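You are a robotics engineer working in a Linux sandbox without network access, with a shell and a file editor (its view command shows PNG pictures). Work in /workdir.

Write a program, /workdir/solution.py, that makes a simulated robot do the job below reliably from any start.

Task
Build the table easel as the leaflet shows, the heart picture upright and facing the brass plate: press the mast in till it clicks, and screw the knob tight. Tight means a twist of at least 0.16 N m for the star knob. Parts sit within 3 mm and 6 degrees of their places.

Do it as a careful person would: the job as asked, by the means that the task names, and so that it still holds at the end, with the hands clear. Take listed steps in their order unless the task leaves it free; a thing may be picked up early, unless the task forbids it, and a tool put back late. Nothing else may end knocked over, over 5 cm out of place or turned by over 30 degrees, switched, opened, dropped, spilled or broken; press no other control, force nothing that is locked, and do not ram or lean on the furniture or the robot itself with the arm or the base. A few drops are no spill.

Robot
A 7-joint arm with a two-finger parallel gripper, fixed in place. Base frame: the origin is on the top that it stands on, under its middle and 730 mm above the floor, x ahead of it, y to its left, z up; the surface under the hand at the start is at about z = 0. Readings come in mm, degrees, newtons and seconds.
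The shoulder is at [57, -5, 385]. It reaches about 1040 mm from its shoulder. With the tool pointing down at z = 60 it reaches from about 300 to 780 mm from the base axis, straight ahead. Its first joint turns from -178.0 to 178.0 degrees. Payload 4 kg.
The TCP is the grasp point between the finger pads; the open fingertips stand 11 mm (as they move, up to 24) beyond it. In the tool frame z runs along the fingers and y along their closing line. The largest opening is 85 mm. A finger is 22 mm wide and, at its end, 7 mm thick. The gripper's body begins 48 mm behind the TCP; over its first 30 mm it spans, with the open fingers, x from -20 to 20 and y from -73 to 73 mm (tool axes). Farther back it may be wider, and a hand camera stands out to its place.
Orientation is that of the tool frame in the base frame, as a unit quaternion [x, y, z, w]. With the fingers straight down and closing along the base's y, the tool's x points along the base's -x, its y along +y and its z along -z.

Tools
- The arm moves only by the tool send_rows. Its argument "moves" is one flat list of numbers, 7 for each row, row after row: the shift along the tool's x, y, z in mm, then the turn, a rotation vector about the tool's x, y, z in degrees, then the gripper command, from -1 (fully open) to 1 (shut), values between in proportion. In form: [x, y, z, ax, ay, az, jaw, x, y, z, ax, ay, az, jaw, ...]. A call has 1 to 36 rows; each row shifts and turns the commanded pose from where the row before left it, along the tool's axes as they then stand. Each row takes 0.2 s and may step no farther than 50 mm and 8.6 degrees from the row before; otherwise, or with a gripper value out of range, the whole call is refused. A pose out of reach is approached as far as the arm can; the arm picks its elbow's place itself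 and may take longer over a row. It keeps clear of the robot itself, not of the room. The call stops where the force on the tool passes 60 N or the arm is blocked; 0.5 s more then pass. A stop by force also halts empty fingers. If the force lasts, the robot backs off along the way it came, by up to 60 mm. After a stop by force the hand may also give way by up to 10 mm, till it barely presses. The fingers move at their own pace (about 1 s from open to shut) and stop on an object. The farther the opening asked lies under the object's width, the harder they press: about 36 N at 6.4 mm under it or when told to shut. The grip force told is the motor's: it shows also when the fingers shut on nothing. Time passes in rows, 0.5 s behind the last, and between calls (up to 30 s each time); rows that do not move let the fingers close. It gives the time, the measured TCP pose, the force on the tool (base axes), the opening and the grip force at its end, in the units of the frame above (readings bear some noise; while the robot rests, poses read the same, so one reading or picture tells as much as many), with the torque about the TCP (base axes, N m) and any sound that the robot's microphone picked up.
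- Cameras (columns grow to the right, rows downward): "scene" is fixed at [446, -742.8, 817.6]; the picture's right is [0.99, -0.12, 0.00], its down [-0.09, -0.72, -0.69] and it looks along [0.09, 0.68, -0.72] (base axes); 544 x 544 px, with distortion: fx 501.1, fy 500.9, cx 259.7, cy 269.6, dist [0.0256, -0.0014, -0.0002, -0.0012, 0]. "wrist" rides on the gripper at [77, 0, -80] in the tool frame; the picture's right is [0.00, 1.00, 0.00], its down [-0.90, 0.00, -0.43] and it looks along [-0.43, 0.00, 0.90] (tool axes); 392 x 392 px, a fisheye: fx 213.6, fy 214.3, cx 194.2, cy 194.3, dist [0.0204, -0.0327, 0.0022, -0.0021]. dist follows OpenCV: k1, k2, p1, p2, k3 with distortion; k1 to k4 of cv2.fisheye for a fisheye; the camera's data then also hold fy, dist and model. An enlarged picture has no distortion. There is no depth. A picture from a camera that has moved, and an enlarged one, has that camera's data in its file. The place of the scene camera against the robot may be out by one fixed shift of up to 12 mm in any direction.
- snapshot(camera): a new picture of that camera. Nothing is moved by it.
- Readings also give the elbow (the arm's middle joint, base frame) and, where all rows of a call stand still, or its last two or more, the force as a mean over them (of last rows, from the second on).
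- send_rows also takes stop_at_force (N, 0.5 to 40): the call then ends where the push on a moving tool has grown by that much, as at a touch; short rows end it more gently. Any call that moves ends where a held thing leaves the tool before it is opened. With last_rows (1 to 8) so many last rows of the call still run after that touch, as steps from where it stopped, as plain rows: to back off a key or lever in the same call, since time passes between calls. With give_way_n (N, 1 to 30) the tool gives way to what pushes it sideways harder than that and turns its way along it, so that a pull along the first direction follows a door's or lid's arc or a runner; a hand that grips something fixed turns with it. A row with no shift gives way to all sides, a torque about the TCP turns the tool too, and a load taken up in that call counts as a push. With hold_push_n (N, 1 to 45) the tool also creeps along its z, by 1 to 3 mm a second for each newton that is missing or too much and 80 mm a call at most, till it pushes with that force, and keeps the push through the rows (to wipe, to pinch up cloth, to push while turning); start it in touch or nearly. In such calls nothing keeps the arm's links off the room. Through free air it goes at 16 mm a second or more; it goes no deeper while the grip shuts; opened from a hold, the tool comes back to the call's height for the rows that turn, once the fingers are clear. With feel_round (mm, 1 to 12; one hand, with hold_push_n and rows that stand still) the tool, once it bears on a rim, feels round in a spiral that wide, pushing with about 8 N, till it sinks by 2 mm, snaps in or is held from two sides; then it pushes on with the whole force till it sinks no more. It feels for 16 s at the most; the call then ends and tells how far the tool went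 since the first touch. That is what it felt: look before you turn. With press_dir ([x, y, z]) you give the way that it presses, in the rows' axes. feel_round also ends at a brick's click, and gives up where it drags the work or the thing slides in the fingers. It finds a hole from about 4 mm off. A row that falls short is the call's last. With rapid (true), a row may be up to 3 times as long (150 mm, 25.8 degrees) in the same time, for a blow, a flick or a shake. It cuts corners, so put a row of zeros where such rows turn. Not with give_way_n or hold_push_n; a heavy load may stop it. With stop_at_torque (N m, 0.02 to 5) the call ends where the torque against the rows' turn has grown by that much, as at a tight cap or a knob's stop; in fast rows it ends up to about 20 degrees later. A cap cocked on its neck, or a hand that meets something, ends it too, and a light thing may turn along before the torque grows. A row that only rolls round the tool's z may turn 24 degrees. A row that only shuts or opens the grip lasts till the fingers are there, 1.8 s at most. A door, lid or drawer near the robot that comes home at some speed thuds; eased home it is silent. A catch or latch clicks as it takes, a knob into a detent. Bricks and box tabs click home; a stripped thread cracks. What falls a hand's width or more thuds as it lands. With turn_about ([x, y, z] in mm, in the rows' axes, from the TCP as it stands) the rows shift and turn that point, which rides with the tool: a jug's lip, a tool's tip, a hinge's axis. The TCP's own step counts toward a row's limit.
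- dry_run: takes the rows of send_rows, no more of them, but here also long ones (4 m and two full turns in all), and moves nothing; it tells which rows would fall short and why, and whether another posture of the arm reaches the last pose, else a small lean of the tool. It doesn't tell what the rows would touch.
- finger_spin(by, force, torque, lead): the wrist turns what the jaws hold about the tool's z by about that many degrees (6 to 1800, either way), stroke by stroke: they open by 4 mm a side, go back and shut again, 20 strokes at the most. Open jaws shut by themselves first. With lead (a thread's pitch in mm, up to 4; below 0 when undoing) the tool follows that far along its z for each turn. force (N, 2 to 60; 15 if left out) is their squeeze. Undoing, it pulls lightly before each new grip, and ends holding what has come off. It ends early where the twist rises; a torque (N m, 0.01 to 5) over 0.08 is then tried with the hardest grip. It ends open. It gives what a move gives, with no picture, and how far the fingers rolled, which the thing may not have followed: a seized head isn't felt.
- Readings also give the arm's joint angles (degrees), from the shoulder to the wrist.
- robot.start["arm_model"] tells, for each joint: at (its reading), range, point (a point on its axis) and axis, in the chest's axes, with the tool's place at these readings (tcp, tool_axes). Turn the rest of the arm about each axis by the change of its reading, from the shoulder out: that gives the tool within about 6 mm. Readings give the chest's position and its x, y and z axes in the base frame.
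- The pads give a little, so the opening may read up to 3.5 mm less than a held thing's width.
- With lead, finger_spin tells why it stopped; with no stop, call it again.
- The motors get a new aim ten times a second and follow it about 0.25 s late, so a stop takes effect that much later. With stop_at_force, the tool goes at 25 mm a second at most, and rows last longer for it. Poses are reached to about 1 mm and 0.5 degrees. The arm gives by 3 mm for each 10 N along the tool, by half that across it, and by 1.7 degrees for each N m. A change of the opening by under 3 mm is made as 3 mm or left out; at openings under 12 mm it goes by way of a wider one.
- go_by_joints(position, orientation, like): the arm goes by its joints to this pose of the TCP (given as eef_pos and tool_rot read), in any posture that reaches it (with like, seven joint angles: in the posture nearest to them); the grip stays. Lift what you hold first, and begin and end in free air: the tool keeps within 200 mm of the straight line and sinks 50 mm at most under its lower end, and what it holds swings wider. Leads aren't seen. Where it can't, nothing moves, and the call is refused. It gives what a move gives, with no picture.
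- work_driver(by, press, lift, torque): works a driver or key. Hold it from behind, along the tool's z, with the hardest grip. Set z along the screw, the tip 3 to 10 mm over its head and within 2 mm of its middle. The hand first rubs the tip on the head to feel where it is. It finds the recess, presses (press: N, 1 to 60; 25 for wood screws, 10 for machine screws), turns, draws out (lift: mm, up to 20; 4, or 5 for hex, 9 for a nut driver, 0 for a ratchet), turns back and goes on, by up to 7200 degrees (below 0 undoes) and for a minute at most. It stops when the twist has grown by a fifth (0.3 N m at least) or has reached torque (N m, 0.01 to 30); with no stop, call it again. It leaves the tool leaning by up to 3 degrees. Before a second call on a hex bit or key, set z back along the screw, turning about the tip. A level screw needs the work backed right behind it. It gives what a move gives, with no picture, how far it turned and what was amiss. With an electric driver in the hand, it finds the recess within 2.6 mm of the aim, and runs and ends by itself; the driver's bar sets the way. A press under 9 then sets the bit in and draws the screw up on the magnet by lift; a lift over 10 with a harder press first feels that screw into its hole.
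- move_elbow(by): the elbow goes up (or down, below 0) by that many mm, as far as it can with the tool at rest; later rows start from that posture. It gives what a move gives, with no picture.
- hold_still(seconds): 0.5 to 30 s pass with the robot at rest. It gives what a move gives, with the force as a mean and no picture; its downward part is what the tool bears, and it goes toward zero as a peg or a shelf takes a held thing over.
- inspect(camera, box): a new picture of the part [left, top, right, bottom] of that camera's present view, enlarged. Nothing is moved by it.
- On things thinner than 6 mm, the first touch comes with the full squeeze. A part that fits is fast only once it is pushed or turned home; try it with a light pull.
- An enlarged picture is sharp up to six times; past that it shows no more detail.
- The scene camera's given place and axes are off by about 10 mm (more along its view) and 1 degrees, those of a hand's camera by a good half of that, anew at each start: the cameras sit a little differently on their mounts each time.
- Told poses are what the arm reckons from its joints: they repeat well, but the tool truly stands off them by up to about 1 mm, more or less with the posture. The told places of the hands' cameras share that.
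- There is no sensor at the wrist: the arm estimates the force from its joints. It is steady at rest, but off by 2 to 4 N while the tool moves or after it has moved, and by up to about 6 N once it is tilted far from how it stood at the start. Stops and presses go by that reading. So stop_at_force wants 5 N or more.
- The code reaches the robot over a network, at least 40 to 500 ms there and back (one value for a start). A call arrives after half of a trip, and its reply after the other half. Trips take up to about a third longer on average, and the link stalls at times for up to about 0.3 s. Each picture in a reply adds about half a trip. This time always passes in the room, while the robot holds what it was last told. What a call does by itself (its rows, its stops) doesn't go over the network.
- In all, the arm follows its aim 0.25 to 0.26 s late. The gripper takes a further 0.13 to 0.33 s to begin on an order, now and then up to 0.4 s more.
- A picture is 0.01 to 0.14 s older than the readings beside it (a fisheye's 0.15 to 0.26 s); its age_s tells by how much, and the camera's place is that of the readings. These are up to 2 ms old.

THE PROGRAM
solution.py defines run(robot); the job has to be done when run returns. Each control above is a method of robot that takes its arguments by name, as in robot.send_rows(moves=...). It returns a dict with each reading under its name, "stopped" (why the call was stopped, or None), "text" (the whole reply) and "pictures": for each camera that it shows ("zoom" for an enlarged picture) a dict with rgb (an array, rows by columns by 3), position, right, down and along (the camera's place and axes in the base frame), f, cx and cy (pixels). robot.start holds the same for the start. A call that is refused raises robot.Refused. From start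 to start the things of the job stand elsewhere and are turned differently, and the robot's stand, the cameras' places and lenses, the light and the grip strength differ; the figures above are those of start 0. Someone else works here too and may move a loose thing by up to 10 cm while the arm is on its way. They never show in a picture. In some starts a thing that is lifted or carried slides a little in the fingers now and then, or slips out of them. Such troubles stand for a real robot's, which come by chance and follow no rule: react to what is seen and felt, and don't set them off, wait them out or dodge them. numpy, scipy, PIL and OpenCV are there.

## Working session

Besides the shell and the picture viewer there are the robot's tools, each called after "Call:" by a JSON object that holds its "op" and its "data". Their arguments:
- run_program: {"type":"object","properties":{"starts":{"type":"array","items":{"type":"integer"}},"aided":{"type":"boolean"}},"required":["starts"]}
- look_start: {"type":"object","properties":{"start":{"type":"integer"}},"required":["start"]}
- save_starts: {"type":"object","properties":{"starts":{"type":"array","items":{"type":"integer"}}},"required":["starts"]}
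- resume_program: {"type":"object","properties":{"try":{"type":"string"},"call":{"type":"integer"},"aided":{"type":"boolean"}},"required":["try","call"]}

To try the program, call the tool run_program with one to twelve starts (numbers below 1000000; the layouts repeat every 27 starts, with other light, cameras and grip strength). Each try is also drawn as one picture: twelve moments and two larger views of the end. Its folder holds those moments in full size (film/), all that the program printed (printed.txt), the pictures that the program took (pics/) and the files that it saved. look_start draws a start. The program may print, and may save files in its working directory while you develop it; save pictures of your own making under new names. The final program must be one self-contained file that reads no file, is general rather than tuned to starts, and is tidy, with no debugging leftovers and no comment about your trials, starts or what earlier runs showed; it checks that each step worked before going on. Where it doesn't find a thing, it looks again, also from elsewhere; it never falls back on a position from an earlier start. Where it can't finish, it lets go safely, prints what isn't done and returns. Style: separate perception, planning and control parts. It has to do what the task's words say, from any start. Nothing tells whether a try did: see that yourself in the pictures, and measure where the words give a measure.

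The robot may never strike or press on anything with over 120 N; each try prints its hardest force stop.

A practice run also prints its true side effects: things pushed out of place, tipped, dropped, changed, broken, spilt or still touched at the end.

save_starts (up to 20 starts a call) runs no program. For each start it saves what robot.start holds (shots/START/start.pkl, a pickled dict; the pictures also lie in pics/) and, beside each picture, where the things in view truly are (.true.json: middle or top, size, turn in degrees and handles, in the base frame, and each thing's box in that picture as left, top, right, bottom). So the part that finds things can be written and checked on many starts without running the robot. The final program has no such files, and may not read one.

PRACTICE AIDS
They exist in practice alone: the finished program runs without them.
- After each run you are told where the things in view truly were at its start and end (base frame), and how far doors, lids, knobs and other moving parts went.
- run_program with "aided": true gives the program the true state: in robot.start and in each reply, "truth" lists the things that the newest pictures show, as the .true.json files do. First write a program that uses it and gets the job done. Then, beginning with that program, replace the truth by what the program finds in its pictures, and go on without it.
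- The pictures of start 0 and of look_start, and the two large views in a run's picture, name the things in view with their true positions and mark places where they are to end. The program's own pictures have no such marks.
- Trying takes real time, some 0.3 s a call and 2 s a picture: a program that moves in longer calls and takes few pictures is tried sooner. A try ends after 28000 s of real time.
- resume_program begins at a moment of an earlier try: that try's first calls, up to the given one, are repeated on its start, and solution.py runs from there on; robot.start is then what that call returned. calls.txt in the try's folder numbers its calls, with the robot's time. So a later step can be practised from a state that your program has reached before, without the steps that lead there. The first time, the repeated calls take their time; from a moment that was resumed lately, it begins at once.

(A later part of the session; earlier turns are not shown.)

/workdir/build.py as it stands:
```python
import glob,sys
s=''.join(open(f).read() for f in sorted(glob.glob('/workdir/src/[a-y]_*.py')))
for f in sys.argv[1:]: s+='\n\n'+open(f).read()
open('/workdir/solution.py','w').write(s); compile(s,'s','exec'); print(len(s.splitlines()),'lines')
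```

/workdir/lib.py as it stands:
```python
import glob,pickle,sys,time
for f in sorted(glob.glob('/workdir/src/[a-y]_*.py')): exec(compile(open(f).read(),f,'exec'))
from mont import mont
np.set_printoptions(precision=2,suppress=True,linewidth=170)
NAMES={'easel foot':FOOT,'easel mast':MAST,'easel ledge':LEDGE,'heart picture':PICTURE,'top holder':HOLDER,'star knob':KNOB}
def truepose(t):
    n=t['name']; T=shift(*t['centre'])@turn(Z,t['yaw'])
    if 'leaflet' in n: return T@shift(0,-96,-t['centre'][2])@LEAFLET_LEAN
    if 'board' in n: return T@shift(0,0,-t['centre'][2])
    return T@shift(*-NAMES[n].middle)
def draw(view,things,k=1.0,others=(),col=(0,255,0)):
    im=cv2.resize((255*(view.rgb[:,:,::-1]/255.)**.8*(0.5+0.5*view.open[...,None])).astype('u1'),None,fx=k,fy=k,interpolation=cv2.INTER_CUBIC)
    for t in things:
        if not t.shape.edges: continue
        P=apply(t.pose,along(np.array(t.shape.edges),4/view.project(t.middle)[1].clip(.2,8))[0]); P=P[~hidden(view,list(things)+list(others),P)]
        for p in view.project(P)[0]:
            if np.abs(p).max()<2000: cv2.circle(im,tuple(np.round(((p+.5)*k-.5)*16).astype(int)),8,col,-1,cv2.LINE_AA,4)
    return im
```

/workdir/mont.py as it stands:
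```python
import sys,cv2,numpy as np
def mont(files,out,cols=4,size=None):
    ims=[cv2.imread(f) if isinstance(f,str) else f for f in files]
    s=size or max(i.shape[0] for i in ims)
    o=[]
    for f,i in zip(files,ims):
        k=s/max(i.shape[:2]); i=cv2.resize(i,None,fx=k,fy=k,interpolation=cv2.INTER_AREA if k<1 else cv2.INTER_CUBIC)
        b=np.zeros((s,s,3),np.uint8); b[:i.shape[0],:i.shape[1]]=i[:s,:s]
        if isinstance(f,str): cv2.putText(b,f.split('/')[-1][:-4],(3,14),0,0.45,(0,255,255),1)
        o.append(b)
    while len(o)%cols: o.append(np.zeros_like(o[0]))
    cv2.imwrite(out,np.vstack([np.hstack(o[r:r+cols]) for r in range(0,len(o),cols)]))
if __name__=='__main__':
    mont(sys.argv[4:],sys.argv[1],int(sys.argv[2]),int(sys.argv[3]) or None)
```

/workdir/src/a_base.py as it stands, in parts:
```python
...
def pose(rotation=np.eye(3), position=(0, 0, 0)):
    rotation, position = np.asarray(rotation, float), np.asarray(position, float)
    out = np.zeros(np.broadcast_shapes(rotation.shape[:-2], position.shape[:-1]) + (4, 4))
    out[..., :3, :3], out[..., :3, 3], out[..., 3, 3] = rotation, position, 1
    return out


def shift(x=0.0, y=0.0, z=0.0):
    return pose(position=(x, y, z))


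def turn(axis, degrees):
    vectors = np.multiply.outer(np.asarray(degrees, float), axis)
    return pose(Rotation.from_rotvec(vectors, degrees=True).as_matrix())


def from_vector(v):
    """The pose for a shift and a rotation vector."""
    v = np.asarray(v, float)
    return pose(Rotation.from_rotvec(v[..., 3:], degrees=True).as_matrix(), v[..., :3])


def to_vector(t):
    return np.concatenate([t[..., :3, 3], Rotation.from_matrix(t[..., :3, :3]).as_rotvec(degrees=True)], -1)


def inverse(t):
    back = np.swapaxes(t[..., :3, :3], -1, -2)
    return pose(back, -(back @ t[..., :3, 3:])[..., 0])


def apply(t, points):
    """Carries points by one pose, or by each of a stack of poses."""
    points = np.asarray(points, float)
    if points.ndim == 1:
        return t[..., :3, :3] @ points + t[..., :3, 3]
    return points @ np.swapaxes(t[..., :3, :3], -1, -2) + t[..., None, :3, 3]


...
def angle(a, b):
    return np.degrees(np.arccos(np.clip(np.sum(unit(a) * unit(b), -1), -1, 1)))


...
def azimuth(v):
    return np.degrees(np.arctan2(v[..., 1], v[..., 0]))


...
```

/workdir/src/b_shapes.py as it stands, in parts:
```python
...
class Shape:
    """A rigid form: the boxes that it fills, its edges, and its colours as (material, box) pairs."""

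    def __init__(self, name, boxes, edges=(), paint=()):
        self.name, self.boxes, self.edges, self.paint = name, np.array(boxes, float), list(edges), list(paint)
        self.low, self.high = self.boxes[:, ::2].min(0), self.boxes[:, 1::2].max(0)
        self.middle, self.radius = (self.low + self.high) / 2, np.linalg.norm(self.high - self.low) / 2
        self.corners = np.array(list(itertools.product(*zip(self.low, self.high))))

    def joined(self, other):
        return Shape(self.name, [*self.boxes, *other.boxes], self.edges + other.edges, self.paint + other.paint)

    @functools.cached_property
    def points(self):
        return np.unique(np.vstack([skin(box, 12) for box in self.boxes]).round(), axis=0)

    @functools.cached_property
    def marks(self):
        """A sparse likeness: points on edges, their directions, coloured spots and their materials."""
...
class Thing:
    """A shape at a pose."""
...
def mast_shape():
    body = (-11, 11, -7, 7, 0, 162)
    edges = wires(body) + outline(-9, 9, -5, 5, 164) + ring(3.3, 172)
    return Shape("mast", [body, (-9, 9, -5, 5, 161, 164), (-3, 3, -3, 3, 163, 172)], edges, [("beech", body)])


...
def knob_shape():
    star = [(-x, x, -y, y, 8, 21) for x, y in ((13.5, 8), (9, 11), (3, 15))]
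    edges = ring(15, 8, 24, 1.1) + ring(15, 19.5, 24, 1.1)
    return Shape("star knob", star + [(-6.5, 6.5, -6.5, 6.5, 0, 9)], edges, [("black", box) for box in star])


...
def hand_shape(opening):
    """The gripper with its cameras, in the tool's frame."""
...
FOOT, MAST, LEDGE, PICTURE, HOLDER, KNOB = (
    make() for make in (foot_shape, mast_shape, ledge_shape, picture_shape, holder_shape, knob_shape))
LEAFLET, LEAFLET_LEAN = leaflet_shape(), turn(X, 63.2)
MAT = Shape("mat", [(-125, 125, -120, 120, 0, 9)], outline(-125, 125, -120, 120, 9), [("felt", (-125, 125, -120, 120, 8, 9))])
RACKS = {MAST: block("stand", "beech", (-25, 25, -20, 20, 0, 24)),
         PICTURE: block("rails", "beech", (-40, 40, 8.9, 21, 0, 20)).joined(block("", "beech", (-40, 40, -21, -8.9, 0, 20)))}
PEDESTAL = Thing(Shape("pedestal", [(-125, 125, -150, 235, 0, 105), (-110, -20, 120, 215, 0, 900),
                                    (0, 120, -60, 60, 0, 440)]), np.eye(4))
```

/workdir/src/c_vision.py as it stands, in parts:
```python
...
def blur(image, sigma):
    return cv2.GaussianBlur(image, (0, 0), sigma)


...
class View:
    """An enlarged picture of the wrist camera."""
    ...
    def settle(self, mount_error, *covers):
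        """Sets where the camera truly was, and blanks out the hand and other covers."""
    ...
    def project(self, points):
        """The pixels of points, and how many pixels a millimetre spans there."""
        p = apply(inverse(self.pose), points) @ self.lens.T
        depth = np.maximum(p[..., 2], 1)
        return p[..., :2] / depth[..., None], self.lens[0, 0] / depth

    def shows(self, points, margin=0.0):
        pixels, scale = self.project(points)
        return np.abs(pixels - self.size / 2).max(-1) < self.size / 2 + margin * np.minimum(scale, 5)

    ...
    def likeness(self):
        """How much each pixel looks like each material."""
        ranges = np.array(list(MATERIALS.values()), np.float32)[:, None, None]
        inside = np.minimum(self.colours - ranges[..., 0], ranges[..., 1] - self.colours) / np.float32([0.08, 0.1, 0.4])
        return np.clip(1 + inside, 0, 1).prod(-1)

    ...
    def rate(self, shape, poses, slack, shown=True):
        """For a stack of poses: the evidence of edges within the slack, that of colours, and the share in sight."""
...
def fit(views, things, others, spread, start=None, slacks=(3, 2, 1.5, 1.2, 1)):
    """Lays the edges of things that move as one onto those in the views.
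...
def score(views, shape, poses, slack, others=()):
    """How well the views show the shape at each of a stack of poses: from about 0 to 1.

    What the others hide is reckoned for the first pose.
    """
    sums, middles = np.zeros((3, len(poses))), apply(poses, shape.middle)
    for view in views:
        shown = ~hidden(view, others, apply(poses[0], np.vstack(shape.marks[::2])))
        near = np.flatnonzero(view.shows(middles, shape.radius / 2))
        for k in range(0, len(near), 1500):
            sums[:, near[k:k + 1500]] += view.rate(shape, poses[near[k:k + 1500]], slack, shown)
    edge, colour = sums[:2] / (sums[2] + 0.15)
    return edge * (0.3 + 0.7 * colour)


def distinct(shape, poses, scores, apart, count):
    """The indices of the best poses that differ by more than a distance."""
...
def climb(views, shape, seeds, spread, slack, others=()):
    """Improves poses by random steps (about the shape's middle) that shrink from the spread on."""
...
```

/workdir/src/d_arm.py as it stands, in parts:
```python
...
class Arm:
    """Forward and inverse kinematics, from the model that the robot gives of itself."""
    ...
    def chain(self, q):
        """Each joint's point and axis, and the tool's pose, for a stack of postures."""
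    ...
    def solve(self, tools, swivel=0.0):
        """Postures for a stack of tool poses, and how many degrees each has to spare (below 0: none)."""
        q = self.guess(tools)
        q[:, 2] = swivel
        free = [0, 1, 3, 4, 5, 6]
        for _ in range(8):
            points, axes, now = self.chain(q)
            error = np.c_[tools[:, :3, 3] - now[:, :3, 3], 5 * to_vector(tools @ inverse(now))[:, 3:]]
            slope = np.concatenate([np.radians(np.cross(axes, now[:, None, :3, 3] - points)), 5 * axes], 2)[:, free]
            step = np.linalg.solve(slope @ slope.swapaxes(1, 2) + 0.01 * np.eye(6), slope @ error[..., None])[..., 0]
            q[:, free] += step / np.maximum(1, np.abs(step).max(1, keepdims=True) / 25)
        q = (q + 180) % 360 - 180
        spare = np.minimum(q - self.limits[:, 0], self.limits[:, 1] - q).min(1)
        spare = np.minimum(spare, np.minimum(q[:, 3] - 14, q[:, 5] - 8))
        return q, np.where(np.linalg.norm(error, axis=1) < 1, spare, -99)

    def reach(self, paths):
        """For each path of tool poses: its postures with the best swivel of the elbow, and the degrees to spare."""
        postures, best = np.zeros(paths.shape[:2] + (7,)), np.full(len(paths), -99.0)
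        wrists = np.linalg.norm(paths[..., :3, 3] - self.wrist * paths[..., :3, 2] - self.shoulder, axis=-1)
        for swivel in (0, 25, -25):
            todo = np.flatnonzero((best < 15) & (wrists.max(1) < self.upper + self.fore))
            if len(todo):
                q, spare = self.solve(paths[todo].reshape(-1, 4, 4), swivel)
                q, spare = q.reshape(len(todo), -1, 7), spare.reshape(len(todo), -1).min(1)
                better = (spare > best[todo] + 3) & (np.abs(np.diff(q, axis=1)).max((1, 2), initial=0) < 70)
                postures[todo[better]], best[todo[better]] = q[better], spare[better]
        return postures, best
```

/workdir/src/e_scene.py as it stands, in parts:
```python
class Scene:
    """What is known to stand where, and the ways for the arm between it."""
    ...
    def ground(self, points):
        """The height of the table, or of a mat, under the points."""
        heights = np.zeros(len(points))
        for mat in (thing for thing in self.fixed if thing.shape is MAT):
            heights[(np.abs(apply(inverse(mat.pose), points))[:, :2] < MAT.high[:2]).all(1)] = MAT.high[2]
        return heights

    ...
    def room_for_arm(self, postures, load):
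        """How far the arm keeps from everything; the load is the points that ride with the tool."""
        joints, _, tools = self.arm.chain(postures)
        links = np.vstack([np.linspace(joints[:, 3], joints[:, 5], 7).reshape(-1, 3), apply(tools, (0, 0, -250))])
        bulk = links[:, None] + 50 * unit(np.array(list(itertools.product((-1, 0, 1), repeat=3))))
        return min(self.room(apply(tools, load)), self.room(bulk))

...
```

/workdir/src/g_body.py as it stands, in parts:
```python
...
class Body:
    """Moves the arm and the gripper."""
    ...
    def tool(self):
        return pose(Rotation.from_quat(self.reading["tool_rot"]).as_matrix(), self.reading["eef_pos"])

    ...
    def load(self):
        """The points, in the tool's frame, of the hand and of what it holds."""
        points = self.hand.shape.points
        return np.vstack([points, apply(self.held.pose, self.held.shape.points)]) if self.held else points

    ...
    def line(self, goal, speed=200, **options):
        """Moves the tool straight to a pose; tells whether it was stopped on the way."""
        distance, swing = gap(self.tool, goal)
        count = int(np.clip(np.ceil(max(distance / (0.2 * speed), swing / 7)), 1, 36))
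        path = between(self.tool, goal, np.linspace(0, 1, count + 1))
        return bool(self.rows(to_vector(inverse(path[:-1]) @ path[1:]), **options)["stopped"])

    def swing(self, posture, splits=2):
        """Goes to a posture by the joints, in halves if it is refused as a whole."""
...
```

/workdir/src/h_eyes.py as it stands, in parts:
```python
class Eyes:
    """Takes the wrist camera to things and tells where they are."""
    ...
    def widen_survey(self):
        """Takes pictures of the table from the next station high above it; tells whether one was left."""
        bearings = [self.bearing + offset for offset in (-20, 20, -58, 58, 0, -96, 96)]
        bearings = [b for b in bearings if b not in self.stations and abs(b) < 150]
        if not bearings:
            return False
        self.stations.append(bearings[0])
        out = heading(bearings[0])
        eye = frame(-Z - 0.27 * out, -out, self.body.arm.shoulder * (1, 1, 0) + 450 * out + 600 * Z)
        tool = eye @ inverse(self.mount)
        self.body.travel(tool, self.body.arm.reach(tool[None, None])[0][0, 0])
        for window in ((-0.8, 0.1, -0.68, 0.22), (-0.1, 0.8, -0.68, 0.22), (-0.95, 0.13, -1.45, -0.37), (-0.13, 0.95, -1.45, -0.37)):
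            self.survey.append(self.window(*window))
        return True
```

Call:
{"op": "run_program", "data": {"starts": [15]}}

```text
start 15: the program ran to its end; ended at 31 s after 24 calls; force stops 0; side effects: none; picture: runs/012_start15/film.png
truly, at the start (base frame, mm): easel foot middle [361.0, 311.0, 26.0], turned -18.0 degrees; easel ledge middle [560.0, 260.0, 18.0], turned -47.0 degrees; heart picture middle [73.0, 476.0, 68.0], turned -179.0 degrees; top holder middle [29.0, 397.0, 18.0], turned -139.0 degrees; easel mast middle [648.0, 419.0, 95.0], turned 161.0 degrees; star knob middle [767.0, 333.0, 20.0], turned -121.0 degrees; picture board middle [54.0, 396.0, 15.0], turned -179.0 degrees
truly, at the end (base frame, mm): easel foot middle [361.0, 311.0, 26.0], turned -18.0 degrees; easel ledge middle [560.0, 260.0, 18.0], turned -47.0 degrees; heart picture middle [73.0, 476.0, 68.0], turned -179.0 degrees; top holder middle [29.0, 397.0, 18.0], turned -139.0 degrees; easel mast middle [648.0, 419.0, 95.0], turned 161.0 degrees; star knob middle [767.0, 333.0, 20.0], turned -121.0 degrees; easel leaflet middle [435.0, 36.0, 133.0], turned -172.0 degrees
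2 87 81 [250. 332. 506.] [71.0, 9.8, 804.9] [(78, '.'), (90, 'X'), (100, 'X')]
15 90 70 [280. 381. 402.] [119.1, 92.1, 791.0] [(78, '.'), (90, 'X'), (100, 'X')]
28 95 55 [295. 410. 276.] [166.1, 168.0, 755.8] [(78, '.'), (90, '.'), (100, 'X')]
10 115 55 [224. 286. 309.] [101.9, 59.0, 799.0] [(78, '.'), (90, '.'), (100, 'X')]
25 60 90 [318. 449. 485.] [153.0, 151.9, 766.0] [(78, '.'), (90, 'X'), (100, 'X')]
it found no way there; nothing moved
it found no way there; nothing moved
```

```bash
cd /workdir; cat > dev_t.py <<'E'
def run(robot):
    body=Body(robot); eyes=Eyes(body)
    body.line(shift(z=60)@body.tool)
    def go(q):
        try: body.swing(np.array(q,float),0); return '.'
        except Setback as e: return 'X'
    for q in ((40,40,0,60,-90,110,90),(40,40,0,60,-90,110,0),(40,40,0,60,-120,112,0),(40,40,0,60,-120,112,120),(20,40,0,60,-90,112,-90)):
        print(go(q),body.tool[:3,3].round(),body.tool[:3,2].round(2),body.tool[:3,0].round(2)); robot.snapshot(camera='wrist')
E
python3 build.py dev_t.py; python3 - <<'E'
from lib import *
a=Arm(pickle.load(open('shots/15/start.pkl','rb')))
for q in ((40,40,0,60,-90,110,90),(40,40,0,60,-90,110,0),(40,40,0,60,-120,112,0),(40,40,0,60,-120,112,120),(20,40,0,60,-90,112,-90)):
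    T=a.chain(np.array([q],float))[2][0]; print(T[:3,3],T[:3,2],T[:3,0])
E
```

```text
832 lines
[237.01 529.45 671.27] [-0.86  0.5   0.06] [0.13 0.11 0.98]
[237.02 529.47 671.26] [-0.86  0.5   0.06] [ 0.49  0.86 -0.16]
[275.82 506.54 814.25] [-0.74  0.43  0.52] [0.52 0.86 0.02]
[275.8  506.52 814.24] [-0.74  0.43  0.52] [ 0.12 -0.68  0.73]
[399.42 429.96 672.99] [-0.66  0.75  0.07] [-0.16 -0.06 -0.98]
```

```bash
cd /workdir; python3 - <<'E'
s=open('src/d_arm.py').read()
s=s.replace('''        spare = np.minimum(q - self.limits[:, 0], self.limits[:, 1] - q).min(1)
        spare = np.minimum(spare, np.minimum(q[:, 3] - 14, q[:, 5] - 8))
        return q, np.where(np.linalg.norm(error, axis=1) < 1, spare, -99)
''','''        return q, np.where(np.linalg.norm(error, axis=1) < 1, self.spare(q, points), -99)

    def spare(self, q, points):
        """About how many degrees postures keep from joint limits, from stretched joints and from the robot's post."""
        limits = np.minimum(q - self.limits[:, 0], self.limits[:, 1] - q).min(1)
        forearm = np.linspace(points[:, 3, :2], points[:, 5, :2], 6)
        post = (np.linalg.norm(forearm - POST, axis=2).min(0) - 148) / 2
        return np.min([limits, q[:, 3] - 14, q[:, 5] - 8, post], 0)
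''').replace('for swivel in (0, 25, -25):','for swivel in (0, 25, -25, 50, -50):')
open('src/d_arm.py','w').write(s)
s=open('src/b_shapes.py').read()
s=s[:s.index('PEDESTAL =')]+'''
# The robot's own plate, column and post.
POST = np.array([-65, 165])
PEDESTAL = Thing(Shape("pedestal", [(-125, 125, -150, 235, 0, 105), (5, 115, -55, 55, 0, 440),
                                    (POST[0] - 40, POST[0] + 40, POST[1] - 40, POST[1] + 40, 0, 1100)]), np.eye(4))
'''
open('src/b_shapes.py','w').write(s)
s=open('src/e_scene.py').read()
s=s.replace('''        links = np.vstack([np.linspace(joints[:, 3], joints[:, 5], 7).reshape(-1, 3), apply(tools, (0, 0, -250))])
''','''        if self.arm.spare(postures, joints).min() < -4:
            return 0.0
        links = np.vstack([joints[:, 5], (joints[:, 3] + joints[:, 5]) / 2, apply(tools, (0, 0, -250))])
''')
open('src/e_scene.py','w').write(s)
s=open('src/h_eyes.py').read()
s=s.replace('''        bearings = [self.bearing + offset for offset in (-20, 20, -58, 58, 0, -96, 96)]
        bearings = [b for b in bearings if b not in self.stations and abs(b) < 150]
''','''        bearings = np.clip(np.clip(self.bearing, -100, 50) + np.array([-20, 20, -58, 58, 0, -96, 96]), -120, 70)
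        bearings = [b for b in bearings if all(abs(b - done) > 10 for done in self.stations)]
''')
open('src/h_eyes.py','w').write(s)
E
cat >> src/c_vision.py <<'E'


def lay_out(views, shape, rest, sites, step):
    """Poses of a shape at rest on the sites, at all turns; sites that show none of its colours are left out."""
    corners = apply(rest, shape.corners)
    rest = shift(*-apply(rest, shape.middle)[:2], -corners[:, 2].min()) @ rest
    middles, likely = sites + apply(rest, shape.middle), np.zeros(len(sites), bool)
    for view in views:
        pixels, scale = view.project(middles)
        near = view.shows(middles)
        if near.any():
            tint = view.likeness[np.unique(shape.marks[3])].max(0) * view.open
            tint = blur(tint, shape.radius * np.median(scale[near]) / 5)
            likely[near] |= tint[tuple(pixels[near].astype(int).clip(0, view.size - 1).T[::-1])] > 0.2
    span = 360 / shape.turns if angle(rest[:3, 2], Z) < 1 else 360
    count = int(np.ceil(np.radians(span) * np.linalg.norm(np.ptp(corners, axis=0)[:2]) / 2.4 / step))
    turned = turn(Z, np.arange(count) * span / count) @ rest
    return (pose(position=sites[likely])[:, None] @ turned).reshape(-1, 4, 4)
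E
python3 - <<'E'
s=open('/workdir/src/b_shapes.py').read()
s=s.replace('''and its colours as (material, box) pairs."""

    def __init__(self, name, boxes, edges=(), paint=()):
''','''and its colours as (material, box) pairs.

    It looks the same at so many turns about its z axis.
    """

    def __init__(self, name, boxes, edges=(), paint=(), turns=1):
        self.turns = turns
''').replace('self.paint + other.paint)','self.paint + other.paint, self.turns)').replace('[("beech", body)])','[("beech", body)], 2)').replace('for box in star])','for box in star], 6)').replace('120, 8, 9))])','120, 8, 9))], 2)')
open('/workdir/src/b_shapes.py','w').write(s)
E
cat > t.py <<'E'
from lib import *
STEP={LEAFLET:30,FOOT:16,MAT:24,PICTURE:12,MAST:9,LEDGE:11,HOLDER:9,KNOB:6}
def search(views,shape,step,rest,ground,things):
    g=np.arange(-1000,1000,step); S=np.stack(np.meshgrid(g+60,g,[0.]),-1).reshape(-1,3); r=np.hypot(S[:,0]-60,S[:,1]); S=S[(r>110)&(r<980)]
    S[:,2]=ground(S)
    P=lay_out(views,shape,rest,S,step); t0=time.time()
    sc=score(views,shape,P,0.6*step); t1=time.time()
    seeds=P[distinct(shape,P,sc,2*step,60)]
    a=np.degrees(step/shape.radius)
    tilt=5 if shape.name in('ledge','top holder') else 0.3
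    sp=np.array([step/2,step/2,2,tilt,tilt,a/2]) if shape is not LEAFLET else np.array([step/2,8,8,1,a/2,a/2])
    seeds=climb(views,shape,seeds,sp,0.6*step)
    out=[]
    for s in seeds:
        p=fit(views,[Thing(shape,s)],[],[5,5,5,tilt+.5,tilt+.5,3])[0]
        out.append((score(views,shape,p[None],0.8)[0],p))
    out.sort(key=lambda o:-o[0])
    return out,len(P),t1-t0,time.time()-t1
if __name__=='__main__':
  ims=[]
  for s in map(int,sys.argv[1:]):
    log,th,mount=pickle.load(open(f'runs/011_start{s}/views.pkl','rb'))
    vs=[View(c,np.eye(4),Thing(hand_shape(85),tool)) for tag,c,tool,w,q in log if tag=='tile']
    cal=[View(c,np.eye(4),Thing(hand_shape(85),tool)) for tag,c,tool,w,q in log if tag=='cal']
    T=truepose(th['easel foot']); obs=[]
    for v in cal:
        p=climb([v],FOOT,T[None],np.array([6,6,4,1,1,1]),7)[0]; p,H=fit([v],[Thing(FOOT,p)],[],[10,10,10,2,2,2]); obs.append((v,inverse(v.pose)@p,H))
    from scipy.optimize import least_squares
    C=shift(*FOOT.middle)
    def res(x):
        D,F=from_vector(x[:6]),T@from_vector(x[6:])
        return np.concatenate([np.linalg.cholesky(np.linalg.inv(np.linalg.inv(H)+np.diag(np.square([.3,.3,.3,.08,.08,.08])))).T@to_vector(inverse(v.told@D@rel@C)@F@C) for v,rel,H in obs]+[x[:6]/[5,5,5,.6,.6,.6],x[9:11]/.3])
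    r=least_squares(res,np.zeros(12)); D=from_vector(r.x[:6]); print('start',s,'D',r.x[:6],'foot',r.x[6:],'worst',np.abs(r.fun).max().round(1))
    pickle.dump(D,open(f'runs/011_start{s}/D.pkl','wb'))
    for v in vs: v.settle(D,PEDESTAL)
    sc=Scene(None); found=[]; line=''
    for shape,names in ((LEAFLET,['easel leaflet']),(FOOT,['easel foot']),(MAT,['mast board','picture board']),(PICTURE,['heart picture']),(MAST,['easel mast']),(LEDGE,['easel ledge']),(HOLDER,['top holder']),(KNOB,['star knob'])):
        S=shape.joined(RACKS[shape]) if shape in RACKS else shape
        out,n,t1,t2=search(vs,S,STEP[shape],LEAFLET_LEAN if shape is LEAFLET else np.eye(4),sc.ground,found)
        tr=[truepose(th[k]) for k in names]
        err=lambda p:min(np.linalg.norm(apply(p,shape.middle)-apply(t,shape.middle)) for t in tr)
        ya=lambda p:min(abs((azimuth(p[:3,0])-azimuth(t[:3,0])+180/shape.turns)%(360/shape.turns)-180/shape.turns) for t in tr)
        good=[(a,p) for a,p in out if err(p)<20]; bad=[a for a,p in out if err(p)>=20]
        line+=f"{shape.name[-6:]} "+(f"{good[0][0]:.2f}({err(good[0][1]):.0f},{ya(good[0][1]):.0f})" if good else 'MISS')+(f"/{bad[0]:.2f}" if bad else '')+f" {t1:.0f}+{t2:.0f}s; "
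        if shape is MAT: sc.fixed+=[Thing(MAT,t) for t in tr]; found+=[Thing(MAT,p) for a,p in out[:2]]
        else: found.append(Thing(S,out[0][1]))
        if shape is LEAFLET:
            for v in vs: v.settle(D,PEDESTAL,Thing(LEAFLET,tr[0]))
    print(line)
    ims+=[draw(v,found) for v in vs]
  mont(ims[:16],'v/a.png',4)
E
export OMP_NUM_THREADS=1 OPENBLAS_NUM_THREADS=1; (python3 t.py 8 10 19 26 20 > /tmp/o1; ) & python3 t.py 1 3 4 22 12 > /tmp/o2; wait; cat /tmp/o1 /tmp/o2
```

```text
start 8 D [ 2.28  2.06  2.32 -0.52 -0.16 -0.47] foot [0.54 0.14 3.64 0.14 0.03 0.95] worst 3.8
eaflet MISS/0.44 1+1s; foot 0.36(6,1)/0.16 1+1s; mat 0.42(5,0) 0+0s; icture 0.42(9,0)/0.24 2+0s; mast 0.47(10,1) 0+0s; ledge 0.55(6,0) 1+0s; holder 0.30(7,0) 0+0s; r knob 0.50(5,2)/0.18 0+0s; 
start 10 D [ 1.8   2.68  0.61 -0.13 -0.08 -0.23] foot [ 0.07 -1.96  2.15 -0.01 -0.14  0.09] worst 1.4
eaflet MISS/0.38 1+1s; foot 0.35(3,0)/0.16 1+1s; mat 0.41(4,0) 0+0s; icture 0.50(3,0) 2+0s; mast 0.42(2,2) 1+0s; ledge 0.36(2,2) 1+0s; holder 0.46(3,0) 0+0s; r knob 0.41(3,1)/0.20 0+0s; 
start 19 D [ 1.67  1.32  6.59  0.    0.31 -0.55] foot [ 1.61 -0.91  1.24 -0.02  0.08  0.18] worst 1.3
eaflet MISS/0.43 1+2s; foot 0.38(4,0)/0.13 2+1s; mat 0.36(4,0) 0+0s; icture 0.44(4,0)/0.18 2+0s; mast 0.48(3,1)/0.30 1+0s; ledge 0.52(1,0) 1+0s; holder 0.51(6,1)/0.33 0+0s; r knob 0.55(4,1)/0.20 0+0s; 
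start 26 D [ 2.74  6.78  1.53 -0.38 -0.44 -0.09] foot [-0.94  1.19  1.42  0.04  0.02  0.54] worst 2.7
eaflet MISS/0.28 1+2s; foot 0.37(4,0)/0.12 1+1s; mat 0.45(3,0) 0+0s; icture 0.55(3,0) 2+0s; mast 0.40(4,0) 1+0s; ledge 0.40(4,3) 1+0s; holder 0.42(3,0) 0+0s; r knob 0.50(4,2)/0.20 0+0s; 
start 20 D [-1.01  1.73 -9.9  -0.47 -0.33  0.1 ] foot [-0.86 -0.01  1.07  0.05 -0.07 -0.18] worst 2.2
eaflet MISS/0.45 1+1s; foot 0.36(3,0)/0.11 2+1s; mat 0.41(2,0) 0+0s; icture 0.51(3,0) 2+0s; mast 0.46(1,0)/0.24 1+0s; ledge 0.38(7,4) 2+0s; holder 0.42(4,1)/0.29 0+0s; r knob 0.45(3,1)/0.15 0+0s; 
start 1 D [-2.29  3.6   0.22  0.05 -0.12 -0.28] foot [-1.45 -1.62  1.95 -0.02  0.08  0.52] worst 2.9
eaflet MISS/0.43 1+1s; foot 0.37(4,0)/0.14 2+1s; mat 0.39(3,1)/0.26 0+0s; icture 0.43(5,0)/0.19 2+0s; mast 0.40(4,1) 0+0s; ledge 0.49(6,0) 1+0s; holder 0.47(2,0)/0.30 0+0s; r knob 0.40(4,2)/0.24 0+0s; 
start 3 D [-1.12  5.25 -1.72  0.1  -0.16  0.07] foot [-0.56 -0.36  2.26 -0.07 -0.    0.88] worst 1.4
eaflet MISS/0.33 1+1s; foot 0.36(3,1)/0.11 2+1s; mat 0.44(4,0) 0+0s; icture 0.38(5,0)/0.14 2+0s; mast 0.54(4,1)/0.32 0+0s; ledge 0.47(4,0)/0.28 1+0s; holder 0.41(6,1)/0.34 0+0s; r knob 0.50(5,0)/0.23 0+0s; 
start 4 D [ -3.3   -3.05 -10.8   -0.33  -0.11   0.03] foot [-1.02  0.15  2.13  0.11  0.08 -0.2 ] worst 2.2
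eaflet MISS/0.31 1+2s; foot 0.38(2,0)/0.14 2+1s; mat 0.34(6,0)/0.19 0+0s; icture 0.46(3,0) 2+0s; mast 0.48(5,0) 1+0s; ledge 0.45(3,1) 1+0s; holder 0.50(2,0) 1+0s; r knob 0.36(7,20)/0.18 0+0s; 
start 22 D [-1.53 -0.01 -0.64 -0.47 -0.62 -0.55] foot [-0.05  1.45  2.39  0.04  0.11  0.19] worst 2.2
eaflet MISS/0.38 1+2s; foot 0.41(4,0)/0.15 2+1s; mat 0.45(3,1) 1+0s; icture 0.34(3,1)/0.19 2+0s; mast 0.46(2,2) 0+0s; ledge 0.43(5,1) 1+0s; holder 0.37(7,1)/0.26 0+0s; r knob 0.48(3,1)/0.23 0+0s; 
start 12 D [ 3.53 -3.8  -5.9  -0.44  0.18  0.09] foot [-1.85  0.37  2.05  0.08 -0.   -0.21] worst 1.6
eaflet MISS/0.47 1+1s; foot 0.43(3,0)/0.12 2+1s; mat 0.31(5,0) 0+0s; icture 0.56(2,0) 2+0s; mast 0.42(4,1)/0.25 1+0s; ledge 0.53(4,0) 2+0s; holder 0.49(1,0) 1+0s; r knob 0.53(4,0)/0.15 0+0s; 
```

View /workdir/v/a.png

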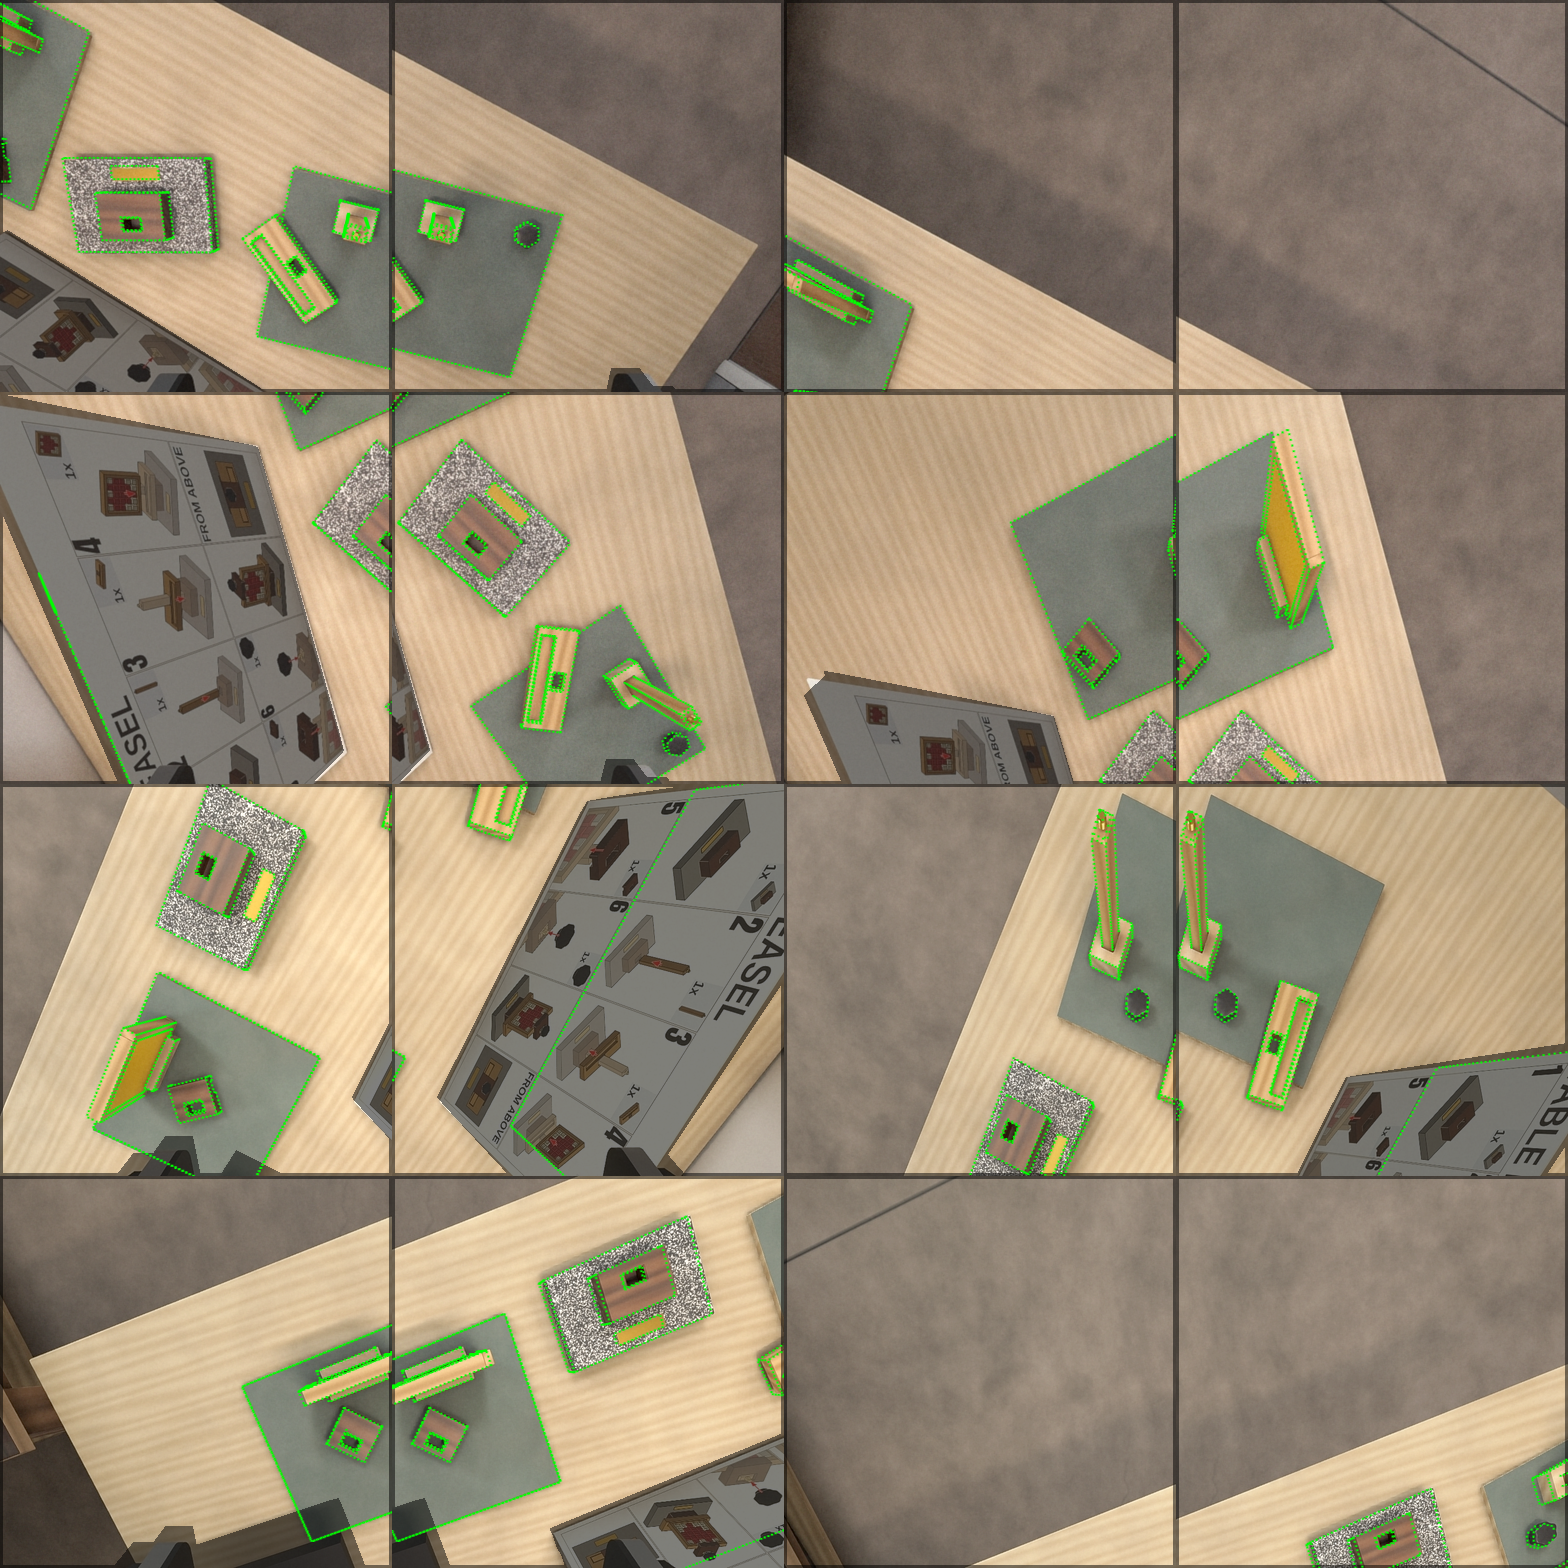

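```bash
cd /workdir; sed -i 's|edge, colour = sums\[:2\] / (sums\[2\] + 0.15)|edge, colour = sums[0] / np.hypot(sums[2], 0.6), sums[1] / (sums[2] + 0.01)|; s|view.shows(middles, shape.radius / 2)|view.shows(middles, 0.8 * shape.radius)|' src/c_vision.py
sed -i "s/print('start',s,'D'.*/print('start',s,r.fun[:24].round(0).astype(int)) if 0 else 0/" t.py
export OMP_NUM_THREADS=1 OPENBLAS_NUM_THREADS=1; (python3 t.py 8 10 19 26 20 > /tmp/o1; ) & python3 t.py 1 3 4 22 12 > /tmp/o2; wait; cat /tmp/o1 /tmp/o2 | sed 's/ [0-9]+[0-9]s//g'
```

```text
eaflet MISS/0.47; foot 0.38(6,1)/0.16; mat 0.46(5,0); icture 0.45(9,0)/0.26; mast 0.49(11,2); ledge 0.58(7,0); holder 0.34(8,178); r knob 0.53(5,2)/0.19; 
eaflet MISS/0.43; foot 0.37(3,0)/0.16; mat 0.44(4,0); icture 0.53(3,0); mast 0.46(2,2); ledge 0.35(1,1); holder 0.50(3,0); r knob 0.44(3,1)/0.21; 
eaflet MISS/0.43; foot 0.40(4,0)/0.14; mat 0.38(4,0); icture 0.47(4,0)/0.20; mast 0.52(3,1)/0.32; ledge 0.54(1,0); holder 0.54(6,1)/0.35; r knob 0.59(4,1)/0.19; 
eaflet MISS/0.28; foot 0.39(4,1)/0.13; mat 0.47(4,0); icture 0.57(3,0)/0.25; mast 0.43(5,2); ledge 0.42(4,1); holder 0.43(3,0); r knob 0.52(4,0)/0.21; 
eaflet MISS/0.46; foot 0.39(3,0)/0.11; mat 0.43(2,0); icture 0.54(3,0); mast 0.49(1,0); ledge 0.38(7,4); holder 0.45(4,1); r knob 0.48(3,1)/0.16; 
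eaflet MISS/0.39; foot 0.38(4,0)/0.14; mat 0.41(4,1)/0.26; icture 0.47(6,0); mast 0.39(4,1); ledge 0.53(6,0); holder 0.45(2,2)/0.36; r knob 0.43(4,2)/0.24; 
eaflet MISS/0.35; foot 0.38(3,1)/0.18; mat 0.47(5,0); icture 0.40(5,0)/0.15; mast 0.54(3,1)/0.32; ledge 0.49(5,0)/0.34; holder 0.44(6,1)/0.34; r knob 0.53(5,0)/0.25; 
eaflet MISS/0.32; foot 0.41(3,0)/0.15; mat 0.37(6,0)/0.20; icture 0.48(3,0); mast 0.52(5,0); ledge 0.49(2,1); holder 0.52(2,0); r knob 0.39(7,20)/0.19; 
eaflet MISS/0.38; foot 0.43(4,0)/0.17; mat 0.51(5,1); icture 0.36(3,1)/0.14; mast 0.49(3,1); ledge 0.47(5,1); holder 0.39(7,1)/0.28; r knob 0.50(3,1)/0.24; 
eaflet MISS/0.48; foot 0.45(3,0)/0.13; mat 0.33(5,0); icture 0.61(2,0); mast 0.46(6,1)/0.26; ledge 0.57(4,0); holder 0.52(2,0)/0.33; r knob 0.57(4,0)/0.13; 
```

```bash
cd /workdir; cat > t2.py <<'E'
from t import *
ims=[]
for s in (8,10,19,26,1,3,4,22):
    log,th,mount=pickle.load(open(f'runs/011_start{s}/views.pkl','rb')); D=pickle.load(open(f'runs/011_start{s}/D.pkl','rb'))
    vs=[View(c,D,Thing(hand_shape(85),tool)) for tag,c,tool,w,q in log if tag=='tile']
    T=truepose(th['easel leaflet'])
    out=search(vs,LEAFLET,30,LEAFLET_LEAN,lambda S:0,[])[0]
    p=climb(vs,LEAFLET,T[None],np.array([8,8,8,2,1,1]),10)[0]
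    print(s,[round(o[0],2) for o in out],to_vector(inverse(T)@out[0][1]),'local',to_vector(inverse(T)@p),score(vs,LEAFLET,p[None],1),score(vs,LEAFLET,p[None],18),sum(v.rate(LEAFLET,p[None],1)[:,0] for v in vs))
    k=np.argmax([v.rate(LEAFLET,p[None],1)[2,0] for v in vs]); ims.append(draw(vs[k],[Thing(LEAFLET,p)],col=(0,0,255)))
mont(ims,'v/a.png',4,340)
E
python3 t2.py
```

```text
8 [np.float64(0.46), np.float64(0.46), np.float64(0.45), np.float64(0.43)] [  -1.06  173.34 -166.08   -1.28 -161.36  -77.13] local [-2.56 13.9   5.92 -3.95  0.73  0.12] [0.59] [0.73] [1.44 1.56 1.99]
10 [np.float64(0.44), np.float64(0.43), np.float64(0.32), np.float64(0.32)] [  36.09  167.47 -167.41   -3.44  161.53   77.2 ] local [-1.02  1.91  0.98  2.03 -1.65  1.98] [0.59] [0.65] [1.2  1.57 1.78]
19 [np.float64(0.43), np.float64(0.34), np.float64(0.32), np.float64(0.27)] [139.71  97.32 -62.77 -11.72 161.36  72.63] local [ 2.36 10.21  5.6  -4.44  0.32  0.35] [0.57] [0.69] [0.82 0.95 1.13]
26 [np.float64(0.29), np.float64(0.28), np.float64(0.25), np.float64(0.24)] [-182.45  229.03 -293.05  -11.87 -147.3   -77.45] local [-2.59 11.4   6.05 -4.06  0.57 -0.73] [0.56] [0.72] [1.24 1.47 1.82]
1 [np.float64(0.39), np.float64(0.37), np.float64(0.35), np.float64(0.32)] [ 19.36  95.36 -49.52   2.    -1.86   2.65] local [-1.81  9.77  7.93 -3.71 -0.41  0.45] [0.57] [0.72] [1.05 1.21 1.48]
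3 [np.float64(0.35), np.float64(0.31), np.float64(0.31), np.float64(0.28)] [ -2.03 131.72 -20.6   -3.26   0.13   0.48] local [ 1.62 10.85  4.83 -3.99 -0.35  0.82] [0.58] [0.71] [0.93 1.07 1.29]
4 [np.float64(0.32), np.float64(0.31), np.float64(0.31), np.float64(0.28)] [178.68 -57.23 319.34   0.35  15.55   0.75] local [ 1.63 10.07  6.94 -4.69  0.72  0.16] [0.52] [0.65] [0.94 0.98 1.33]
22 [np.float64(0.38), np.float64(0.37), np.float64(0.37), np.float64(0.35)] [-24.93 -95.09 337.21   1.7    0.07  -1.64] local [-0.55 10.7   6.47 -4.56 -0.3   0.76] [0.57] [0.7] [0.87 1.01 1.2 ]
```

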